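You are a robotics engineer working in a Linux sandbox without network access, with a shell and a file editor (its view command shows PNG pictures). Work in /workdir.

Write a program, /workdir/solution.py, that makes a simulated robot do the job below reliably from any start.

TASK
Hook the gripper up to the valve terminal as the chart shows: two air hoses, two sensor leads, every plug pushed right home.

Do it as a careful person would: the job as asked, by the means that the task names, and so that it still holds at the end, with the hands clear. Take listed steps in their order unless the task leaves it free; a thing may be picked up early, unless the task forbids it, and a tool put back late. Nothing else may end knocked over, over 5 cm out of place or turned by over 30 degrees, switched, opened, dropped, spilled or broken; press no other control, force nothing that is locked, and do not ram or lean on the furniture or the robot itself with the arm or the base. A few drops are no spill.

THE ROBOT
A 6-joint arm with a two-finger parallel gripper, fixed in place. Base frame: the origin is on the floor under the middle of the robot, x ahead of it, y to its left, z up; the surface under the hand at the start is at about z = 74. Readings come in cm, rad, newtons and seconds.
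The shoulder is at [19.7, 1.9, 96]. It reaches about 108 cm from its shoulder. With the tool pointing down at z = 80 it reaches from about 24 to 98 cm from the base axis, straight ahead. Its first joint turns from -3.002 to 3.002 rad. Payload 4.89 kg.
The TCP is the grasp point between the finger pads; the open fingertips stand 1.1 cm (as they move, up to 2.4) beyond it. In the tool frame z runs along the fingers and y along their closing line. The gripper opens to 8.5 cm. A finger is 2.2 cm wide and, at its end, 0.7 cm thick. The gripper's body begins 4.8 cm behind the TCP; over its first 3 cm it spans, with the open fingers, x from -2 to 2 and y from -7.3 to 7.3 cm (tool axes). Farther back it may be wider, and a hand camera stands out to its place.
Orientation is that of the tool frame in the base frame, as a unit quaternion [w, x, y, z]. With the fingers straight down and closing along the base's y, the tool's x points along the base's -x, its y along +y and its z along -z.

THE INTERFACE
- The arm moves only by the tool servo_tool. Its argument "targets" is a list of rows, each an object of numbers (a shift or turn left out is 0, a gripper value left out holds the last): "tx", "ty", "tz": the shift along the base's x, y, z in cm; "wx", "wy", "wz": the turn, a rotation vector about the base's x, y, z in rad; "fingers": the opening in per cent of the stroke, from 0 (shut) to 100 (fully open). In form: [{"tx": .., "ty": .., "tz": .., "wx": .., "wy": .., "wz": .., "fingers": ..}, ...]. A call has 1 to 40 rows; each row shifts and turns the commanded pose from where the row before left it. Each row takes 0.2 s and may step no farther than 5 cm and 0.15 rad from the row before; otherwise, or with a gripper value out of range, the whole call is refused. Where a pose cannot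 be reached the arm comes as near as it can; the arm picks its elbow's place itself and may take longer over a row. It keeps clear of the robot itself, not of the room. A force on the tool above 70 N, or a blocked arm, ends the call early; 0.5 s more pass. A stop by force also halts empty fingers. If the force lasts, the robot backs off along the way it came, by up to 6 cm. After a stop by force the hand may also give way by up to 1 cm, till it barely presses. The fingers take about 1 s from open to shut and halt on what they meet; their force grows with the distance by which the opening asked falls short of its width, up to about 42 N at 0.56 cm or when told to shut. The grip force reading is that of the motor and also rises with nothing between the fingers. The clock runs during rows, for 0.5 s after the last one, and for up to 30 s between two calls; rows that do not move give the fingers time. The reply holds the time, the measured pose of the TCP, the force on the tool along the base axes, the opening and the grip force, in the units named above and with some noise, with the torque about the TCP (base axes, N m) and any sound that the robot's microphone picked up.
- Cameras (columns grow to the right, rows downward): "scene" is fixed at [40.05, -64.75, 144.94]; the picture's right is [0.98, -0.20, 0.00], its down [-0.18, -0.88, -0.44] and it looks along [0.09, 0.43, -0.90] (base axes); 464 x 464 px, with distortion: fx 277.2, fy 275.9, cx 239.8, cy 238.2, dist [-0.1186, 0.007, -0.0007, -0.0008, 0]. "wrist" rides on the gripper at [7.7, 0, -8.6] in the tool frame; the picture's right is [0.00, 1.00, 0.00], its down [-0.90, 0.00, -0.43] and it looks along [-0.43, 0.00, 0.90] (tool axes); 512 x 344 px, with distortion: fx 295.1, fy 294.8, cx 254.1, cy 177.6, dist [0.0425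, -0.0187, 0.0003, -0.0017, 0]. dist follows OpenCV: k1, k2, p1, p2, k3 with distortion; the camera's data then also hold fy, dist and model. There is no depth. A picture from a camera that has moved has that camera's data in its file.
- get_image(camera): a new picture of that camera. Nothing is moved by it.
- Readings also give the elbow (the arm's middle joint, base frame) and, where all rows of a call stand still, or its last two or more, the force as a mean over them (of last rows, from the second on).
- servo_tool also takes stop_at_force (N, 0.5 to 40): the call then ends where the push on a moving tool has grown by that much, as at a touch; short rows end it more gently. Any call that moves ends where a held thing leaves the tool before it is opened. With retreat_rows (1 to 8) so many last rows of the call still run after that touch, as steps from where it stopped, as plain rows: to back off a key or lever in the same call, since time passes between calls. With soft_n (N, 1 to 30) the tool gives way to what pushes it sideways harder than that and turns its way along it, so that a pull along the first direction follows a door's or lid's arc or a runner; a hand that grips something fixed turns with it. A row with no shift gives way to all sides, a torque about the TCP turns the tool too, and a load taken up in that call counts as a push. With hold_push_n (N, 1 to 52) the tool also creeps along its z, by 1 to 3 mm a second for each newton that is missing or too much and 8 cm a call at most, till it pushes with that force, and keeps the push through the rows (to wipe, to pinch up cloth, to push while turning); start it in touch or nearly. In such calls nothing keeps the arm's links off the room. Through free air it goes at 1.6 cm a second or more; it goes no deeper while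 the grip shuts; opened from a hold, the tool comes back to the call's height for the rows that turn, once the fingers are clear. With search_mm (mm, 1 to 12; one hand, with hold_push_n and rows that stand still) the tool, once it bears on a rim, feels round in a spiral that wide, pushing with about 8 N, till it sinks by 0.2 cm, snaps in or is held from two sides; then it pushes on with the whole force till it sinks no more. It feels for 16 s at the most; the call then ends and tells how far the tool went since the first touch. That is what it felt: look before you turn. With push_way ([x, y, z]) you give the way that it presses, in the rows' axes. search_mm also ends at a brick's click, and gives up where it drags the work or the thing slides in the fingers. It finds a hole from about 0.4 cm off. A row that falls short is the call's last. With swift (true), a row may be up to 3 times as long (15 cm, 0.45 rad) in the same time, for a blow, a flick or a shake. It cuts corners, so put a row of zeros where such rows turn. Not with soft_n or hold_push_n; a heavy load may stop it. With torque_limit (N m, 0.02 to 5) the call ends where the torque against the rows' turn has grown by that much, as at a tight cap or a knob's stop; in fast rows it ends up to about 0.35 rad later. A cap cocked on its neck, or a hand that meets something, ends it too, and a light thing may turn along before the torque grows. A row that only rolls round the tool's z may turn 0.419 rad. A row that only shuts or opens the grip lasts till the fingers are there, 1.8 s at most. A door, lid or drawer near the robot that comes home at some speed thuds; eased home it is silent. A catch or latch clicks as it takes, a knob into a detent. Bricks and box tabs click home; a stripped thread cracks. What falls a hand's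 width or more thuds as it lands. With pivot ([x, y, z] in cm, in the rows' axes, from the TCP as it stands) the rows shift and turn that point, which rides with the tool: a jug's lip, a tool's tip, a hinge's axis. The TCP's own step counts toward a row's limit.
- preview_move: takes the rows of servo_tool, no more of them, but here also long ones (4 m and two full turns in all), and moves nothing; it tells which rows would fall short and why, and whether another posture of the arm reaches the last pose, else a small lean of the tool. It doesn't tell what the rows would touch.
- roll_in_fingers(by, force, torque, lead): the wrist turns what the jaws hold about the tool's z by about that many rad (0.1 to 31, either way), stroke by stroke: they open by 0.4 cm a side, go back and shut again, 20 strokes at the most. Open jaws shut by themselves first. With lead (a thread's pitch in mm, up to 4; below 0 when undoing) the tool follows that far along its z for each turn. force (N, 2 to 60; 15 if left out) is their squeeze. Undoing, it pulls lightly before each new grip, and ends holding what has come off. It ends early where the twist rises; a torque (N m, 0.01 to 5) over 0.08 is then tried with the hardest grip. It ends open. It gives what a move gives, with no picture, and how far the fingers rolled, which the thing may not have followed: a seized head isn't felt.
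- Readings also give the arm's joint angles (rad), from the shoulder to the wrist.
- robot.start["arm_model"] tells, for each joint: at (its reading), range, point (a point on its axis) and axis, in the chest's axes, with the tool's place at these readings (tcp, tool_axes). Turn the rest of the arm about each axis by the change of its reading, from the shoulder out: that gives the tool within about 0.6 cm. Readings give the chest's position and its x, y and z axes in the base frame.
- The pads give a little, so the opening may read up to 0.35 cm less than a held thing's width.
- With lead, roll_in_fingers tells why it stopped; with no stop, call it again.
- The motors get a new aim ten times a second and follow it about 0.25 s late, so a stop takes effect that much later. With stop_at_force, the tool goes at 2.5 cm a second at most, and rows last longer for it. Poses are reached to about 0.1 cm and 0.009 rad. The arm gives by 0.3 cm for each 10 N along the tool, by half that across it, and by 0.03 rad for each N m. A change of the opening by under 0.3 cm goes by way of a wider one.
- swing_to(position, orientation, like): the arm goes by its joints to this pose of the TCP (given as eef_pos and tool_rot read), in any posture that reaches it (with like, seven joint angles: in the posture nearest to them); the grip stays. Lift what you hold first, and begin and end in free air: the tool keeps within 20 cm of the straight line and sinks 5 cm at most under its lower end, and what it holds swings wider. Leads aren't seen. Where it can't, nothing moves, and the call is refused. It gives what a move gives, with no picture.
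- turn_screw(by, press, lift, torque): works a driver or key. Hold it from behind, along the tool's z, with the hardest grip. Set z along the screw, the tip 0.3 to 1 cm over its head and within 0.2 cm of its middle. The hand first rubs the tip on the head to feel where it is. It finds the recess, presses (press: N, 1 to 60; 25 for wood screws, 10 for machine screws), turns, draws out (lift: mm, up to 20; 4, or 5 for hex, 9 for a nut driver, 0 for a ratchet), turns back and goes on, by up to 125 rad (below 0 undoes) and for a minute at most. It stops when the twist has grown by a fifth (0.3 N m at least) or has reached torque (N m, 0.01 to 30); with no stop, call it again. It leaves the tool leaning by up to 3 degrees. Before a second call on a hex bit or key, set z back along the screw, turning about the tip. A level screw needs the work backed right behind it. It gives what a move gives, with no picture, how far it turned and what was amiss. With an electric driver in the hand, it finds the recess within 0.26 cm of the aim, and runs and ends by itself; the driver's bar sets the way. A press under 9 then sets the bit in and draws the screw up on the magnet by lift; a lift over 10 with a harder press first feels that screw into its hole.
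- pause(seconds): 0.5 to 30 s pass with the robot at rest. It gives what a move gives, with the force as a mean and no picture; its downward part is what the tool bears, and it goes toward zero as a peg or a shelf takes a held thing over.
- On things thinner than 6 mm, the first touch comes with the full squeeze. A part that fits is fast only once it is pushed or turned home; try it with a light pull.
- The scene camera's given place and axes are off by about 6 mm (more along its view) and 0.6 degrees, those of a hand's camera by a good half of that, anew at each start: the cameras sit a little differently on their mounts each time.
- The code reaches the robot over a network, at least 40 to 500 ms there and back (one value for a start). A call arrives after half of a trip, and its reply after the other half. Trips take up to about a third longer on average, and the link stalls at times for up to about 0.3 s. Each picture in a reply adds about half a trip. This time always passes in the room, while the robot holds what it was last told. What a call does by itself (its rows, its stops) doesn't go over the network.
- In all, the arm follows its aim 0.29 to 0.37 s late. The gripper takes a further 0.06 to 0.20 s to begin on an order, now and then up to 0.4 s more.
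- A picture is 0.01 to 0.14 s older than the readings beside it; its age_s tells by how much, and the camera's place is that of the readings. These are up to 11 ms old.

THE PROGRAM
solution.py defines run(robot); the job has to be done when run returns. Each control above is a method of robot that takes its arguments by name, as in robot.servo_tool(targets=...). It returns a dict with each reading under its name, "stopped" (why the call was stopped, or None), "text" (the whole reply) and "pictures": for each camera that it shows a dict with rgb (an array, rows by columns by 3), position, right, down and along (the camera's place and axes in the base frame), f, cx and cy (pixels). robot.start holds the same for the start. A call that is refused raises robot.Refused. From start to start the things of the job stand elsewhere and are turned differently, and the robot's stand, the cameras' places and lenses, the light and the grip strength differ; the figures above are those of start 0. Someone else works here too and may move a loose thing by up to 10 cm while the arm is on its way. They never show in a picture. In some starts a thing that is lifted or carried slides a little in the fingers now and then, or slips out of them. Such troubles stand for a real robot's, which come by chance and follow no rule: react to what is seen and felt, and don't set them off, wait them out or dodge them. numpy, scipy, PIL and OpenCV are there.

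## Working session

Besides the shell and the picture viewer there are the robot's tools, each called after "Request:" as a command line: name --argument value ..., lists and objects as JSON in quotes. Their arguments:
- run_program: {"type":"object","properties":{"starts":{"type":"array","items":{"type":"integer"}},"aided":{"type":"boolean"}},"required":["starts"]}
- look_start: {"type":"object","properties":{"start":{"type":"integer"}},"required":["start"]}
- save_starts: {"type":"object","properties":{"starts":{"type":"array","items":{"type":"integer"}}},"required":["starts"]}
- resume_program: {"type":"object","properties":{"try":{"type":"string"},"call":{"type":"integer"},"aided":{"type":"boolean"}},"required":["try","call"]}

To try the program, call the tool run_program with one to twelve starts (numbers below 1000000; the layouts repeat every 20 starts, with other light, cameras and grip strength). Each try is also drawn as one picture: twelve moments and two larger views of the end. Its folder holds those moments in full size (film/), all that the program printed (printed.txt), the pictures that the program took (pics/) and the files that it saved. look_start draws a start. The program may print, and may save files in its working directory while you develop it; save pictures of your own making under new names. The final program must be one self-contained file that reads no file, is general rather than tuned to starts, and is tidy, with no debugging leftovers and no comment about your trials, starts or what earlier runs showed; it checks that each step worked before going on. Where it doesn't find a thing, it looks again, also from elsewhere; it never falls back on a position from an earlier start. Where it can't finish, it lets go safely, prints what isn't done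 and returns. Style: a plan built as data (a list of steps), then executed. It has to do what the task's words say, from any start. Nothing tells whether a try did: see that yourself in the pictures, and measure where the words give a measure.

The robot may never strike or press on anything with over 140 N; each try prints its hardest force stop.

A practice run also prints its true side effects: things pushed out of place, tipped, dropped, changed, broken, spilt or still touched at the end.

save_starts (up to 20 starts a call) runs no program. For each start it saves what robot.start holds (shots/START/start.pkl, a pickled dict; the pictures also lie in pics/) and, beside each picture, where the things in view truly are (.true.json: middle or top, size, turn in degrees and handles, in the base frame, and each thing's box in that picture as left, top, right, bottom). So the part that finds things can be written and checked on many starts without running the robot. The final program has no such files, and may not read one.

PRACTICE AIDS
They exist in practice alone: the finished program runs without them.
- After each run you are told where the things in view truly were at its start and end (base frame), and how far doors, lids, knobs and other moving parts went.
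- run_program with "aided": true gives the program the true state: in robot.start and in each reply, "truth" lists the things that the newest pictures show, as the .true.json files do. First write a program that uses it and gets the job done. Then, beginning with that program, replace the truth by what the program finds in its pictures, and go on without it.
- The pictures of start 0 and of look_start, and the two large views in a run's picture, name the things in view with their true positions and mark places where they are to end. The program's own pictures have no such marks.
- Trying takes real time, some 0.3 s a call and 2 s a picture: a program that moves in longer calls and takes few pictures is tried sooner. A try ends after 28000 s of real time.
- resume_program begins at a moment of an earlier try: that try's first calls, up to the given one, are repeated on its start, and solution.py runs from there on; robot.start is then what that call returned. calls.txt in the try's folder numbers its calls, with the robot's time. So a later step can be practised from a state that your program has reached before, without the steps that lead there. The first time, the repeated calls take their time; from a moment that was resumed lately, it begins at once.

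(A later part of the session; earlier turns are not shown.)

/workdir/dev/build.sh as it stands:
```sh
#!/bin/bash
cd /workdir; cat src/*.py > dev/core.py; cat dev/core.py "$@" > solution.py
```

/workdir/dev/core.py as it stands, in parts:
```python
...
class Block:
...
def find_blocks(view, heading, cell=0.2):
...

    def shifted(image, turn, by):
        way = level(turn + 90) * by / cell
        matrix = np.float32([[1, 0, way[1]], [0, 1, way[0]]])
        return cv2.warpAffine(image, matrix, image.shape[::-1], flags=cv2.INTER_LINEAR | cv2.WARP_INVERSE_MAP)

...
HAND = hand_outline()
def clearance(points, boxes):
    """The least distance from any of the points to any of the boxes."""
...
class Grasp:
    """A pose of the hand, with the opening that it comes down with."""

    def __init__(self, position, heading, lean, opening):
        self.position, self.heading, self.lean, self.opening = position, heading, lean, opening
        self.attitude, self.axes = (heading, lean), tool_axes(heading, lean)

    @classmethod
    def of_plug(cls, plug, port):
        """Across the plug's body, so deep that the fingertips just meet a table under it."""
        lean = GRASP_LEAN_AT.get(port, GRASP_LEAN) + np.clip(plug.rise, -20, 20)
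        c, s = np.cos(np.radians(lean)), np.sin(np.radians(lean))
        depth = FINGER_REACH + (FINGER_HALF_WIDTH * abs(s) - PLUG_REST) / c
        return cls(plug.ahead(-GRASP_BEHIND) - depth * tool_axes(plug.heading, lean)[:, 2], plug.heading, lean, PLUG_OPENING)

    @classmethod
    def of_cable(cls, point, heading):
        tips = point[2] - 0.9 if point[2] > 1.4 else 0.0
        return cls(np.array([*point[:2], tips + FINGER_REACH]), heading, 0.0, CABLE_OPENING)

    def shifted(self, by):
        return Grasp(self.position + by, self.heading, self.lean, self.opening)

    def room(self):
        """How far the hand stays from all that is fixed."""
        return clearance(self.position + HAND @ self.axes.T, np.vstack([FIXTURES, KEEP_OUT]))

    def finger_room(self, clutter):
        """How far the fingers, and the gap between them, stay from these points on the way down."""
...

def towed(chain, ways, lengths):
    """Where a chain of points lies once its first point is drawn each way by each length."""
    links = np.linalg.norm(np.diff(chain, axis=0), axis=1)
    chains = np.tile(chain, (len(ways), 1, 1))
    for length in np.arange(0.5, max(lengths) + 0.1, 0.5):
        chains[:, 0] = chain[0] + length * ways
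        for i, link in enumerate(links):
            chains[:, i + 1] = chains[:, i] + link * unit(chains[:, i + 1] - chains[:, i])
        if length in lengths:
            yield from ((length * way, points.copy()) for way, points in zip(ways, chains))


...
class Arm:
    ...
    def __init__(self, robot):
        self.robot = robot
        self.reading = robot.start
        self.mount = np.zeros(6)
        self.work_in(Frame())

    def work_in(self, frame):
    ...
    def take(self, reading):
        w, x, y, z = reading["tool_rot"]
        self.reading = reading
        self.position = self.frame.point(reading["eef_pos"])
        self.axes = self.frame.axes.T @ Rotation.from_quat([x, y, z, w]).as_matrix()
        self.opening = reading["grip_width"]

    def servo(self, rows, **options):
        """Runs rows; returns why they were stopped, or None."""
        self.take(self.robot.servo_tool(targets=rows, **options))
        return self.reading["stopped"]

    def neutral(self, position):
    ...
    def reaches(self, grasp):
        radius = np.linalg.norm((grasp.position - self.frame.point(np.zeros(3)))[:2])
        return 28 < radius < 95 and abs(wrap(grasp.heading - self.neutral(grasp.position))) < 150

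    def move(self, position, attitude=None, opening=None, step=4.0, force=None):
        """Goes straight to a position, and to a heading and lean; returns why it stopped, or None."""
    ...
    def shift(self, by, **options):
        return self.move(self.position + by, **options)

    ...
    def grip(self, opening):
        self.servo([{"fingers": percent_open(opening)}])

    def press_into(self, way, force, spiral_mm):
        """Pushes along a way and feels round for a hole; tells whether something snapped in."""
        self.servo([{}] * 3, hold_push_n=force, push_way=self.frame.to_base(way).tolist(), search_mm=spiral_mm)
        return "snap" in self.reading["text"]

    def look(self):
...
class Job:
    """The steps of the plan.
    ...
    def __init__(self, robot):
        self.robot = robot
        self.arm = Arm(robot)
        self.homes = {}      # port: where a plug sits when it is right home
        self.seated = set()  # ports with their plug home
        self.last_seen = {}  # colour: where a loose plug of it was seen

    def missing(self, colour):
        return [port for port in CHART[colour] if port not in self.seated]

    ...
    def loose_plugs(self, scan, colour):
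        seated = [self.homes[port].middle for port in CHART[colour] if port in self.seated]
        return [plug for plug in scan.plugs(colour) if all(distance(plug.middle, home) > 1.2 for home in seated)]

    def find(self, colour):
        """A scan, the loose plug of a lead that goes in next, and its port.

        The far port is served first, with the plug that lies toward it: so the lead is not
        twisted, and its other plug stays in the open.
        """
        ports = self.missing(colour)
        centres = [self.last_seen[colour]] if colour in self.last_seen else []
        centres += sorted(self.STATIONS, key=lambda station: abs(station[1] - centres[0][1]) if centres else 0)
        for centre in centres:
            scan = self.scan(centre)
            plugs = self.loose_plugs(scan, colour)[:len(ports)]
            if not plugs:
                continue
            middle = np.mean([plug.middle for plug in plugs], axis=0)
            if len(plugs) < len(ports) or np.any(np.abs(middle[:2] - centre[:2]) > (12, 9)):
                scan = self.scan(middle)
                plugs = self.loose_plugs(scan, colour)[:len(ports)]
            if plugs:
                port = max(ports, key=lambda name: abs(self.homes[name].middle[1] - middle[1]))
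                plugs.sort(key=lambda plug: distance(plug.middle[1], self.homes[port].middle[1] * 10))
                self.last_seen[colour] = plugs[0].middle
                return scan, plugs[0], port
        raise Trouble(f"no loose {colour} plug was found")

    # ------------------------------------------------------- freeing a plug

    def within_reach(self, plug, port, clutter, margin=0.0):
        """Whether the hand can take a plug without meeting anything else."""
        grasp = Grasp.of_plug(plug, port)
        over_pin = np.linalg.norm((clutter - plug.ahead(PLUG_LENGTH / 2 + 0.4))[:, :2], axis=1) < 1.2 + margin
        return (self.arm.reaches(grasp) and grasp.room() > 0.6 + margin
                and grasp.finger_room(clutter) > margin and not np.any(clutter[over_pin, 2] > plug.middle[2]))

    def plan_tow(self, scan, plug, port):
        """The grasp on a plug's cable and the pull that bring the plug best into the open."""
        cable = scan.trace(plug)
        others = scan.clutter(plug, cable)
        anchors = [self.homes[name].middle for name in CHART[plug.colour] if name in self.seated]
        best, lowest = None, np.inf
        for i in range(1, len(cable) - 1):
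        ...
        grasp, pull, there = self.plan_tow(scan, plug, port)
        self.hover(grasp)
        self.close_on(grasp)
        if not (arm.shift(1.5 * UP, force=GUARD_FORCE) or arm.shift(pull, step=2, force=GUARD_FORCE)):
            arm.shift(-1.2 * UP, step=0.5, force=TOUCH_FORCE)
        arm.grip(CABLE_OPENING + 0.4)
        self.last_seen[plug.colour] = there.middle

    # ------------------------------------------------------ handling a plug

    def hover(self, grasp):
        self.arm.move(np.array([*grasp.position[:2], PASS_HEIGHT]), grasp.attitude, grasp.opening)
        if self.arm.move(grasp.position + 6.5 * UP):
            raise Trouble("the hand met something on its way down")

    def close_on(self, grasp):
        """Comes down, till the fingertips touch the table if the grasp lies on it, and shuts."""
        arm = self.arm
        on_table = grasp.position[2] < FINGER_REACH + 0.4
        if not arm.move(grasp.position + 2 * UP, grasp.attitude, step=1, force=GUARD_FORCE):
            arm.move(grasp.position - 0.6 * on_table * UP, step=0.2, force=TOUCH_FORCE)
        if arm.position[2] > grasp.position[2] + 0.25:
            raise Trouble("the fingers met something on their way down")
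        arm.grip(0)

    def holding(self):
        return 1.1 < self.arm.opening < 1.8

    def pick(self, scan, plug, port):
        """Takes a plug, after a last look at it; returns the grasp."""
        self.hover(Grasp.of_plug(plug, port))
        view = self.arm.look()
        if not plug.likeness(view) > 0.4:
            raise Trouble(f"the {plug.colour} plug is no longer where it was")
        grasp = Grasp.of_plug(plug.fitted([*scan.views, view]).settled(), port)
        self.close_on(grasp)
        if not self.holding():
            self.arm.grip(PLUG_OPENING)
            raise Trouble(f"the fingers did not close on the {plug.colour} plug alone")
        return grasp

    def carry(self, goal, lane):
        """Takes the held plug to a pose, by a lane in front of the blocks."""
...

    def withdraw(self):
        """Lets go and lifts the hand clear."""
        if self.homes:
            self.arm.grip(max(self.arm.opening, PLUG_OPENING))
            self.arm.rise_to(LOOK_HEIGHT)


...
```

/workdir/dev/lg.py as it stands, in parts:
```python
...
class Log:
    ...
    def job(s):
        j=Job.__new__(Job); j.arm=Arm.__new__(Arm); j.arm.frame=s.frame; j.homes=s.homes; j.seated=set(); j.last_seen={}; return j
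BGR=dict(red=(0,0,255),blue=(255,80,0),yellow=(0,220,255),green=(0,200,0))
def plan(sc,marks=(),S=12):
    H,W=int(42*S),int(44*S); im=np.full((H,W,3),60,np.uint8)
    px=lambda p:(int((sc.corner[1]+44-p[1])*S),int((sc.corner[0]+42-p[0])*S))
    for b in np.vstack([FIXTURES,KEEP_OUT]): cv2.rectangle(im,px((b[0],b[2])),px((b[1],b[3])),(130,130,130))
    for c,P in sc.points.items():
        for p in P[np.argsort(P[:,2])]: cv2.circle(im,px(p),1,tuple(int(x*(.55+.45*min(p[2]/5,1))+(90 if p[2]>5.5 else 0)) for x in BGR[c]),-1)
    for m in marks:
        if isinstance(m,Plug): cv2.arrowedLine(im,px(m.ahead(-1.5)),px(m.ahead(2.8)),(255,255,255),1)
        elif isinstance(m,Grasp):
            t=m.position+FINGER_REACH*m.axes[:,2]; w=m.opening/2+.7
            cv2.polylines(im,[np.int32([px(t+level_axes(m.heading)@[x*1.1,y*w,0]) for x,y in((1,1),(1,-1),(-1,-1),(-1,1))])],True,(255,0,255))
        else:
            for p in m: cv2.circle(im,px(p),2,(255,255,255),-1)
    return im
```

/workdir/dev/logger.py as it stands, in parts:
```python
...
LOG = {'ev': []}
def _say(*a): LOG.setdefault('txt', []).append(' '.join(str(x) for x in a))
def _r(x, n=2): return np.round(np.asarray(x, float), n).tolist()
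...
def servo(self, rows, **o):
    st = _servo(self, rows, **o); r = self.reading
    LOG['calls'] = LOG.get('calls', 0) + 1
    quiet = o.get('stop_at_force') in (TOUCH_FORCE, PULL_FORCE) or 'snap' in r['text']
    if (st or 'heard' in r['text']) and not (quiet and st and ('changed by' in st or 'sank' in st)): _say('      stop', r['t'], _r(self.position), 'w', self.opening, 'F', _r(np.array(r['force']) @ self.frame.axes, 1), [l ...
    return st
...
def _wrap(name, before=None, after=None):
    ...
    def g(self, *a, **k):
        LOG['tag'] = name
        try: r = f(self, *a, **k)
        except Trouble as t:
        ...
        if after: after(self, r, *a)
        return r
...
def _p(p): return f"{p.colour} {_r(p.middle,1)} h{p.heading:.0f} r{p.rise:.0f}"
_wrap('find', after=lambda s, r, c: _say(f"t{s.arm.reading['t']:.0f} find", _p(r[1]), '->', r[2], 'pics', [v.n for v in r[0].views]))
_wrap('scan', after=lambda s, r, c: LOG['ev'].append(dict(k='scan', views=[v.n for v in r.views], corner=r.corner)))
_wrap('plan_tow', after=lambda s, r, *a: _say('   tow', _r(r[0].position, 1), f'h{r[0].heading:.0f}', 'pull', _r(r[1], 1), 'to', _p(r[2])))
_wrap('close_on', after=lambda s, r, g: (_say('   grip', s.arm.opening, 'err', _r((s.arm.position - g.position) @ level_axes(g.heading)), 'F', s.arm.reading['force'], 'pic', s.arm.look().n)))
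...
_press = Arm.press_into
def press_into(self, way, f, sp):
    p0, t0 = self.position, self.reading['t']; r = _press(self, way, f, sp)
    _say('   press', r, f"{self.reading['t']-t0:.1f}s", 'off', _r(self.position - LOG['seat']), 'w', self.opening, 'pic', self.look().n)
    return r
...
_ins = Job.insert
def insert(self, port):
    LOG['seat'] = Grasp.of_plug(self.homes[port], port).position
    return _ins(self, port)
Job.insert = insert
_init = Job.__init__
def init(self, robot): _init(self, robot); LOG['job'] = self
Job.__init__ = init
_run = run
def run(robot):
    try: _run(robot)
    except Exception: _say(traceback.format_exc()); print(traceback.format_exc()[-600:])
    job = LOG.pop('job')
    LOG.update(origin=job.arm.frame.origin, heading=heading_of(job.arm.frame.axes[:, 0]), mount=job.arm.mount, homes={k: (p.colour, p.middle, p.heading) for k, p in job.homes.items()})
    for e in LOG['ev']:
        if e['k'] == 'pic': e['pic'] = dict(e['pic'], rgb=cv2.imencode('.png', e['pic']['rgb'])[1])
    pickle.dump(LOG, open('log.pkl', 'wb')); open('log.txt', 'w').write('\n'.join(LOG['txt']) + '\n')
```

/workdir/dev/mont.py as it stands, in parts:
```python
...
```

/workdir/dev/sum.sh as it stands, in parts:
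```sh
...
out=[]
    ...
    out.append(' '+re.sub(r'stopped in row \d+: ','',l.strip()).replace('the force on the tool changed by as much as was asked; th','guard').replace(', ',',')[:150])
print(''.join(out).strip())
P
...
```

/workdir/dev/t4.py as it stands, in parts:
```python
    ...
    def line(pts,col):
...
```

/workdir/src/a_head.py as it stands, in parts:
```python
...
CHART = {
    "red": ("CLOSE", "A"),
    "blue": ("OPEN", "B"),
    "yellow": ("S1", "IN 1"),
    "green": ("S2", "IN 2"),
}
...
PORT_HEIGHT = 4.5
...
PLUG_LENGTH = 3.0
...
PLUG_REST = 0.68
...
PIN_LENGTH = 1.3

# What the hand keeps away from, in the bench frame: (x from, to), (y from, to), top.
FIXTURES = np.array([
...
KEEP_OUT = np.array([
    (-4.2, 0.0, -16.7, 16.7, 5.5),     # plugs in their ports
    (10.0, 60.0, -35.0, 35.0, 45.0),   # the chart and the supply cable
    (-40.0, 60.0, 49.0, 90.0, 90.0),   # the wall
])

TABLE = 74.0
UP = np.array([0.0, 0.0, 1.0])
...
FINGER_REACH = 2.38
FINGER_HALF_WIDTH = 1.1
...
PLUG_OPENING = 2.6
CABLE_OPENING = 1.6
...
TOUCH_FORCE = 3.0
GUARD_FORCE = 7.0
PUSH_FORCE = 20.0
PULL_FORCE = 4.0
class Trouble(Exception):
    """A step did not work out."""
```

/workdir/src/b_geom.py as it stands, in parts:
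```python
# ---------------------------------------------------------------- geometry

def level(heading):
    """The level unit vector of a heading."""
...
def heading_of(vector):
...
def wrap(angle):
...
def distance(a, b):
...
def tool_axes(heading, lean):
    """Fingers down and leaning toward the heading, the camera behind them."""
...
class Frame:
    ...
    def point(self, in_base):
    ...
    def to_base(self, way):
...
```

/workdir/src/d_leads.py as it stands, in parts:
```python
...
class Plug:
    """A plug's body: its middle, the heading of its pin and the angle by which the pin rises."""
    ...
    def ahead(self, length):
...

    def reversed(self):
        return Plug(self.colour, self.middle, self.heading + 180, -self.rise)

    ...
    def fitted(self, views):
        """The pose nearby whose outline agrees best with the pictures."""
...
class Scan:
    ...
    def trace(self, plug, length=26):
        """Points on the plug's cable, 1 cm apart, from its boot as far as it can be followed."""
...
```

View /workdir/v/a.png

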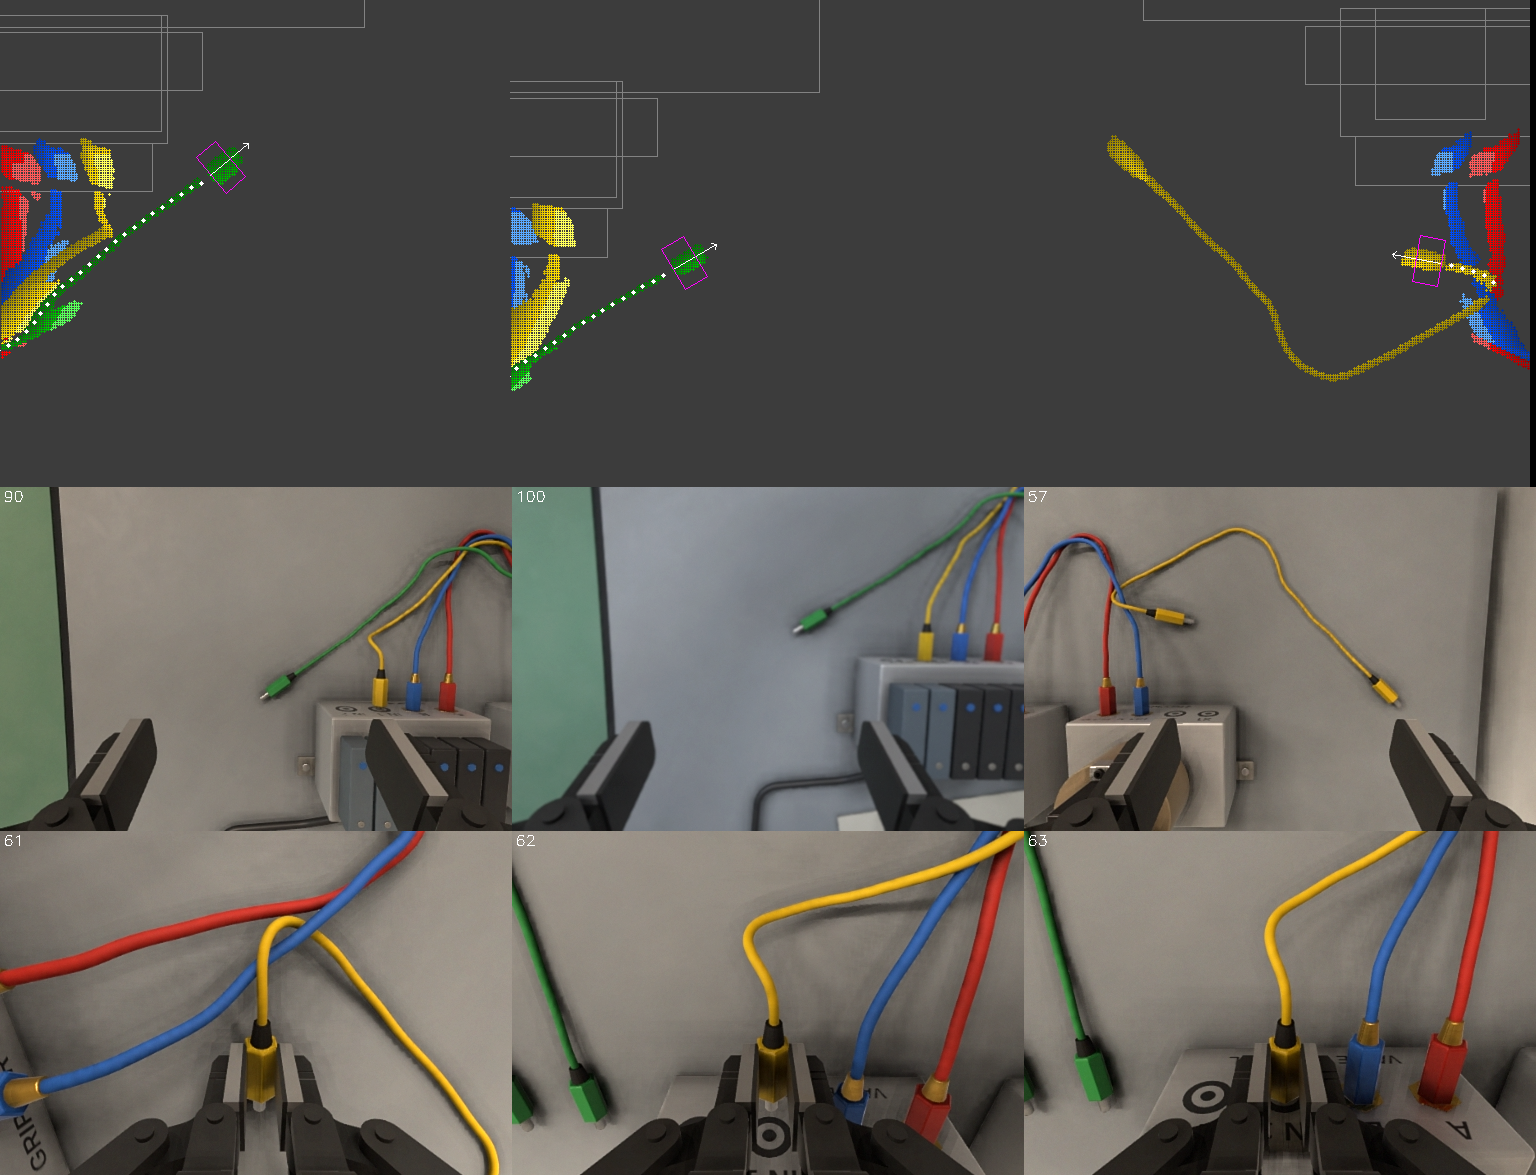

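```bash
cd /workdir && cat > dev/ed.py <<'E'
def sub(p,a,b):
    s=open(p).read(); assert a in s,(p,a); open(p,'w').write(s.replace(a,b))
def between(p,a,b,new):
    s=open(p).read(); i=s.index(a); j=s.index(b,i) if b else len(s); open(p,'w').write(s[:i]+new+s[j:])
H,B,C,D,E,F=[f'/workdir/src/{x}.py' for x in('a_head','b_geom','c_ports','d_leads','e_hand','f_job')]
G='/workdir/dev/logger.py'
E
cd dev && python - <<'E'
from ed import *
between(H,'# What the hand keeps away','TABLE = 74','''# What the hand keeps away from, in the bench frame: x from and to, y from and to, top.
FIXTURES = [
    (0.0, 11.0, -18.0, 18.0, 7.8),     # both blocks
    (4.5, 9.5, -21.0, 21.0, 1.5),      # their lugs
    (1.0, 11.0, -17.5, -3.0, 13.0),    # the valves
    (1.5, 11.0, 5.5, 15.0, 20.0),      # the gripper's cylinder and jaws
    (10.0, 60.0, -35.0, 35.0, 45.0),   # the chart and the supply cable
    (-40.0, 60.0, 49.0, 90.0, 90.0),   # the wall
]

# The open strip of table in front of the blocks, where plugs are towed and laid down.
STRIP_X = (-17.0, -7.0)
STRIP_Y = (-38.0, 38.0)

''')
between(E,'def towed(','# ------','')
between(E,'    @classmethod\n    def of_cable','    def shifted','''    @classmethod
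    def of_cable(cls, point, tangent, skew=0.0, lean=0.0):
        """Across a cable; askew, the fingers come down wider and bend it as they shut."""
        axes = tool_axes(tangent + skew, lean)
        tips = (point[2] - 0.9 if point[2] > 1.4 else 0.0) + FINGER_HALF_WIDTH * np.sin(np.radians(lean))
        opening = CABLE_OPENING + 2 * FINGER_HALF_WIDTH * np.tan(np.radians(abs(skew)))
        return cls(np.array([*point[:2], tips]) - FINGER_REACH * axes[:, 2], tangent + skew, lean, opening)

''')
sub(E,'''    def room(self):
        """How far the hand stays from all that is fixed."""
        return clearance(self.position + HAND @ self.axes.T, np.vstack([FIXTURES, KEEP_OUT]))
''','''    def room(self, boxes):
        return clearance(self.position + HAND @ self.axes.T, boxes)
''')
sub(E,'''        self.servo([{}] * 3, hold_push_n=force, push_way=self.frame.to_base(way).tolist(), search_mm=spiral_mm)
        return "snap" in self.reading["text"]
''','''        self.servo([{}] * 3, hold_push_n=force, push_way=self.frame.to_base(way).tolist(), search_mm=spiral_mm)
''')
sub(E,'''feels round for a hole; tells whether something snapped in."""''','''feels round for a hole."""''')
sub(E,'''        self.take(self.robot.servo_tool(targets=rows, **options))
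''','''        self.take(self.robot.servo_tool(targets=rows, **options))
        self.snaps += any(line.startswith("heard") and "snap" in line for line in self.reading["text"].splitlines())
''')
sub(E,'''        self.mount = np.zeros(6)
        self.work_in''','''        self.mount = np.zeros(6)
        self.snaps = 0
        self.work_in''')
sub(D,'''    def reversed(self):''','''    def shifted(self, by):
        return Plug(self.colour, self.middle + by, self.heading, self.rise)

    def reversed(self):''')
sub(F,'''        self.last_seen = {}  # colour: where a loose plug of it was seen
''','''        self.last_seen = {}  # colour: where a loose plug of it was seen
        self.snags = []      # places where a grasp on a cable failed
''')
between(F,'    def find(self','    # ------------------------------------------------------ handling','''    def find(self, colour):
        """A scan, and the loose plugs of a lead in it."""
        wanted = len(self.missing(colour))
        centres = [self.last_seen[colour]] if colour in self.last_seen else []
        centres += sorted(self.STATIONS, key=lambda station: abs(station[1] - centres[0][1]) if centres else 0)
        for centre in centres:
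            scan = self.scan(centre)
            plugs = self.loose_plugs(scan, colour)[:wanted]
            if plugs:
                middle = np.mean([plug.middle for plug in plugs], axis=0)
                if len(plugs) < wanted or np.any(np.abs(middle[:2] - centre[:2]) > (12, 9)):
                    scan = self.scan(middle)
                    plugs = self.loose_plugs(scan, colour)[:wanted]
            if plugs:
                self.last_seen[colour] = np.mean([plug.middle for plug in plugs], axis=0)
                return scan, plugs
        raise Trouble(f"no loose {colour} plug was found")

    def assign(self, plugs):
        """Pairs of plug and port, in the order of work.

        The far port is served first, with the plug that lies toward it: so the lead is not
        twisted, and its other plug does not end up under it.
        """
        side = np.mean([plug.middle[1] for plug in plugs])
        ports = sorted(self.missing(plugs[0].colour), key=lambda port: -abs(self.homes[port].middle[1] - side))
        toward = np.sign(self.homes[ports[0]].middle[1])
        return list(zip(sorted(plugs, key=lambda plug: -toward * plug.middle[1]), ports))

    # ------------------------------------------------------- freeing a plug

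    def free(self, grasp, margin=0.0):
        """Whether the arm reaches a pose, clear of the fixtures and of the plugs in their ports."""
        rows = [self.homes[port].middle[1] for port in self.seated]
        boxes = np.array(FIXTURES + [(-4.2, 0.0, y - 1, y + 1, PORT_HEIGHT + 1) for y in rows])
        return self.arm.reaches(grasp) and grasp.room(boxes) > 0.6 + margin

    def within_reach(self, plug, port, clutter, margin=0.0):
        """Whether the hand can take a plug without meeting anything else."""
        grasp = Grasp.of_plug(plug, port)
        over_pin = np.linalg.norm((clutter - plug.ahead(PLUG_LENGTH / 2 + 0.4))[:, :2], axis=1) < 1.2 + margin
        return (self.free(grasp, margin) and grasp.finger_room(clutter) > margin
                and not np.any(clutter[over_pin, 2] > plug.middle[2]))

    def drawback(self, plug, port, clutter):
        """A cost for each way in which a plug would lie badly."""
        x, y, _ = plug.middle
        outside = max(STRIP_X[0] - x, 0) * 3 + max(x - STRIP_X[1], 0) + max(STRIP_Y[0] - y, y - STRIP_Y[1], 0) * 3
        return 3 * outside + sum(weight for margin, weight in ((0.0, 30), (0.7, 10), (1.5, 8))
                                 if not self.within_reach(plug, port, clutter, margin))

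    def cable_grasps(self, scan, plug, cable):
        """Ways to take a plug's cable: each with its cost, its place and the cable's heading."""
        for i in range(1, len(cable) - 1):
            tangent = heading_of(cable[i - 1] - cable[i + 1])
            clutter = scan.clutter(plug, cable[max(i - 3, 0):i + 4])
            options = []
            for turn, skew, lean in itertools.product((0, 180), (0, -25, 25), (0, 8)):
                grasp = Grasp.of_cable(cable[i], tangent + turn, skew, lean)
                tightness = 0.2 - grasp.finger_room(clutter)
                if tightness < 0.7 and self.free(grasp):
                    options.append((0.3 * abs(skew) + lean + 0.02 * abs(wrap(grasp.heading)) + 40 * max(tightness, 0), grasp))
            if options:
                cost, grasp = min(options, key=lambda option: option[0])
                snags = sum(distance(grasp.position, snag) < 2.5 for snag in self.snags)
                yield cost + 0.8 * i + 3 * cable[i][2] + 15 * snags, grasp, tangent

    def plan_tow(self, scan, plug, port):
        """The grasp on a plug's cable and the pull that bring the plug best into the open."""
        cable = scan.trace(plug)
        clutter = scan.clutter(plug, cable)
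        anchors = [self.homes[name].middle for name in CHART[plug.colour] if name in self.seated]
        lying = Plug(plug.colour, [*plug.middle[:2], PLUG_REST], plug.heading)
        best, lowest = None, np.inf
        for first, grasp, tangent in self.cable_grasps(scan, plug, cable):
            for length, turn in itertools.product((4, 6, 8, 11, 14, 17, 20, 24), range(-80, 81, 16)):
                pull = -length * level(tangent + turn)
                cost = first + length * (1 + abs(turn) / 120)
                cost += sum(3 * max(distance(grasp.position + pull, a) - distance(grasp.position, a), 0) for a in anchors)
                path = [grasp.shifted(part * pull + 1.5 * UP) for part in (0.25, 0.5, 0.75, 1)]
                if cost >= lowest or path[-1].position[0] < -32 or not all(self.free(g, -0.2) for g in path):
                    continue
                cost += self.drawback(lying.shifted(pull), port, clutter) + 4 * sum(g.finger_room(clutter) < 0 for g in path)
                if cost < lowest:
                    best, lowest = (grasp, pull), cost
        if best is None:
            raise Trouble(f"the hand cannot get at the {plug.colour} plug or its cable")
        return best

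    def tow(self, scan, plug, port):
        """Draws a plug into the open by its cable, which is stiff enough to keep its shape."""
        arm = self.arm
        grasp, pull = self.plan_tow(scan, plug, port)
        self.snags.append(grasp.position)
        self.hover(grasp)
        self.close_on(grasp)
        stopped = arm.shift(1.5 * UP, force=GUARD_FORCE) or arm.shift(pull, step=2, force=GUARD_FORCE)
        arm.shift((grasp.position[2] + 0.3 - arm.position[2]) * UP, step=0.5, force=TOUCH_FORCE)
        arm.grip(grasp.opening + 0.4)
        self.last_seen[plug.colour] = plug.middle + arm.position - grasp.position
        if stopped:
            raise Trouble(f"the {plug.colour} cable would not come further")

    def resting_place(self, scan, plug, port):
        """Where a plug can lie flat and free, near where it lay."""
        clutter = scan.clutter(plug, scan.trace(plug))
        places = [Plug(plug.colour, (x, plug.middle[1] + dy, PLUG_REST), np.clip(plug.heading, -45, 45))
                  for x in np.linspace(*STRIP_X, 5) for dy in range(-14, 15, 2)]
        return min(places, key=lambda place: distance(place.middle, plug.middle) + self.drawback(place, port, clutter))

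''')
sub(F,"self.snags = []      # places where a grasp on a cable failed","self.snags = []      # places where a cable was taken before")
between(F,'    def insert(self','    def withdraw','''    def insert(self, port):
        """Pushes the held plug in till it snaps, tries it with a light pull and lets go."""
        arm, home = self.arm, self.homes[port]
        seat = Grasp.of_plug(home, port)
        before = seat.shifted(0.12 * UP - (PIN_LENGTH + 1.0) * home.way)
        self.carry(before, lane=-15 if len(self.missing(home.colour)) > 1 else -8)
        for spiral_mm in (5, 10):
            snaps = arm.snaps
            arm.move(before.position + 0.7 * home.way, seat.attitude, step=0.3, force=GUARD_FORCE)
            arm.press_into(home.way, PUSH_FORCE, spiral_mm)
            if arm.snaps > snaps and self.sits_fast(home):
                return self.leave(port)
            arm.shift((before.position - arm.position) @ home.way * home.way, step=0.3, force=PUSH_FORCE)
            if not self.holding():
                raise Trouble("the plug slipped out of the fingers")
            if (seat.position - arm.position) @ home.way < 0.6:
                return self.leave(port)
        raise Trouble(f"the plug did not snap into {port}")

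    def sits_fast(self, home):
        """Whether the held plug is at its port and resists a light pull."""
        arm, deepest = self.arm, self.arm.position
        stopped = arm.shift(-0.8 * home.way, step=0.1, force=PULL_FORCE)
        return bool(stopped) and (deepest - arm.position) @ home.way < 0.3 and abs(deepest[1] - home.middle[1]) < 1

    def leave(self, port):
        self.seated.add(port)
        self.arm.grip(PLUG_OPENING - 0.2)
        self.arm.shift(8 * UP - 1.5 * self.homes[port].way)

    def put_down(self, place, port):
        """Lays a held plug on the table, at a place if it can be brought there, and opens."""
        arm, grasp = self.arm, Grasp.of_plug(place, port)
        if self.holding():
            try:
                self.carry(grasp.shifted(UP), lane=-8)
            except Trouble as trouble:
                print(f"putting the plug down here: {trouble}")
            arm.shift((grasp.position[2] - arm.position[2]) * UP, step=0.5, force=TOUCH_FORCE)
        arm.grip(PLUG_OPENING)
        self.last_seen[place.colour] = arm.position

    def plug_in(self, scan, plug, port):
        self.pick(scan, plug, port)
        try:
            if plug.middle[2] > PLUG_REST:
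                raise Trouble(f"the {plug.colour} plug did not lie flat, so it is laid down and taken anew")
            self.insert(port)
        except Trouble:
            self.put_down(self.resting_place(scan, plug, port), port)
            raise

    def push_home(self, plug, port):
        """Takes a plug that stands out of its port and pushes it the rest of the way."""
        arm, home = self.arm, self.homes[port]
        grasp = Grasp.of_plug(home.shifted(((plug.middle - home.middle) @ home.way - 0.1) * home.way), port)
        self.hover(grasp)
        self.close_on(grasp)
        arm.press_into(home.way, 1.5 * PUSH_FORCE, 2)
        if self.sits_fast(home):
            return self.leave(port)
        arm.shift(-(PIN_LENGTH + 1.0) * home.way, step=0.3, force=PUSH_FORCE)
        self.put_down(Plug(plug.colour, (STRIP_X[1] - 3, 2 * home.middle[1], PLUG_REST), 0), port)

    # ------------------------------------------------------------ the steps

    def connect(self, colour):
        """Plugs in both ends of a lead, looking afresh before each move."""
        setbacks, forward = 0, 2
        for _ in range(20):
            if not self.missing(colour):
                return
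            scan, plugs = self.find(colour)
            (plug, port), *trailing = self.assign(plugs)
            standing = [(p, name) for p in plugs for name in self.missing(colour)
                        if distance(p.middle, self.homes[name].middle) < PIN_LENGTH + 0.3]
            try:
                if standing:
                    self.push_home(*standing[0])
                elif forward and trailing and trailing[0][0].middle[0] > STRIP_X[1] + 2:
                    forward -= 1
                    self.tow(scan, *trailing[0])
                elif setbacks % 3 == 2 or not self.within_reach(plug, port, scan.clutter(plug, scan.trace(plug, 3))):
                    self.tow(scan, plug, port)
                    setbacks = 0
                else:
                    self.plug_in(scan, plug, port)
                    setbacks = 0
            except Trouble as trouble:
                setbacks += 1
                print(f"trying again: {trouble}")
        if self.missing(colour):
            raise Trouble(f"the {colour} lead would not go in")

    def inspect(self):
        """Looks whether every plug sits right home, and sees to those that do not."""
        for rounds_left in (2, 1, 0):
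            scan = self.scan((-4, 0))
            self.seated = {port for port, home in self.homes.items() if self.shows_home(scan, home)}
            if len(self.seated) == len(self.homes) or not rounds_left:
                return
            for colour in CHART:
                if any(port in self.seated for port in CHART[colour]):
                    self.last_seen[colour] = np.array([-4.0, 0.0, 0.0])
                self.connect(colour)

    def shows_home(self, scan, home):
        seen = home.fitted(scan.views)
        off = seen.middle - home.middle
        likeness = [value for value in map(seen.likeness, scan.views) if np.isfinite(value)]
        return bool(likeness) and np.mean(likeness) > 0.4 and off @ home.way > -0.17 and np.linalg.norm(off) < 0.8

''')
sub(F,'''        """Takes a plug, after a last look at it; returns the grasp."""''','''        """Takes a plug, after a last look at it."""''')
sub(F,'''alone")
        return grasp
''','''alone")
''')
sub(F,"on_table = grasp.position[2] < FINGER_REACH + 0.4","on_table = grasp.position[2] < FINGER_REACH + 0.3")
between(G,"_wrap('find'","_wrap('scan'","""_assign = Job.assign
def assign(s, plugs):
    r = _assign(s, plugs); _say(f"t{s.arm.reading['t']:.0f} find", _p(r[0][0]), '->', r[0][1], 'pics', [LOG['n0']]); [_say('   +', _r(p.middle[:2], 0), f'h{p.heading:.0f}') for p, _ in r[1:]]
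    return r
Job.assign = assign
_wrap('find', after=lambda s, r, c: LOG.update(n0=r[0].views[0].n))
_wrap('resting_place', after=lambda s, r, *a: _say('   rest', _p(r)))
_wrap('push_home', after=lambda s, r, *a: _say('   pushed home'))
_wrap('shows_home', after=lambda s, r, sc, h: r or _say('   NOT HOME', _p(h), _r(h.fitted(sc.views).middle - h.middle), sc.views[0].n))
""")
sub(G,"_say('   tow', _r(r[0].position, 1), f'h{r[0].heading:.0f}', 'pull', _r(r[1], 1), 'to', _p(r[2])))","_say('   tow', _r(r[0].position[:2], 0), f'h{r[0].heading:.0f}' + ('*' if r[0].opening > CABLE_OPENING or r[0].lean else ''), 'by', _r(r[1][:2], 0)))")
sub(G,"r = _press(self, way, f, sp)","n = self.snaps; _press(self, way, f, sp); r = self.snaps > n")
sub('/workdir/dev/lg.py',"np.vstack([FIXTURES,KEEP_OUT])","FIXTURES")
sub('/workdir/dev/lg.py',"j.last_seen={};","j.last_seen={}; j.snags=[];")
sub('/workdir/dev/sum.sh',"print(''.join(out).strip())","print(re.sub(r'\\.0(?=[,\\]])','',''.join(out).strip()))")
E
cd /workdir; dev/build.sh dev/logger.py && python -c "import solution" && cat > dev/t9.py <<'E'
from lg import *
import time
for s,n,c,port,seated in ((3,89,'green','IN 2',1),(6,99,'green','IN 2',1),(3,56,'yellow','IN 1',0),(4,52,'yellow','IN 1',0),(1,6,'red','CLOSE',0),(6,82,'green','S2',0)):
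    L=Log(f'013_start{s}'); j=L.job(); j.seated=set(L.homes)-{port} if seated else set()
    sc=L.scan(n)
    for p in [p for p in sc.plugs(c) if p.middle[2]<3]:
        t=time.time(); g,pull=j.plan_tow(sc,p,port); t1=time.time(); r=j.resting_place(sc,p,port)
        print(s,n,p.middle.round(1),round(p.heading),'grasp',g.position.round(1),round(g.heading),g.lean,round(g.opening,1),'pull',pull.round(1),round(t1-t,1),'rest',r.middle.round(0),round(time.time()-t1,1))
E
cd dev; python t9.py
```

```text
3 89 [ -1.9 -22.9   0.7] -50 grasp [ -3.9 -20.4   2.5] 93 8 2.6 pull [-6.  -0.2 -0. ] 0.2 rest [ -7. -25.   1.] 0.1
6 99 [ -4.5 -23.7   0.7] -59 grasp [ -7.2 -18.9   2.4] -59 0 1.6 pull [-3.6  1.8 -0. ] 0.2 rest [ -7. -24.   1.] 0.1Traceback (most recent call last):
  File "/workdir/dev/t9.py", line 7, in <module>
    t=time.time(); g,pull=j.plan_tow(sc,p,port); t1=time.time(); r=j.resting_place(sc,p,port)
                          ~~~~~~~~~~^^^^^^^^^^^
  File "/workdir/dev/core.py", line 852, in plan_tow
    raise Trouble(f"the hand cannot get at the {plug.colour} plug or its cable")
core.Trouble: the hand cannot get at the yellow plug or its cable
```

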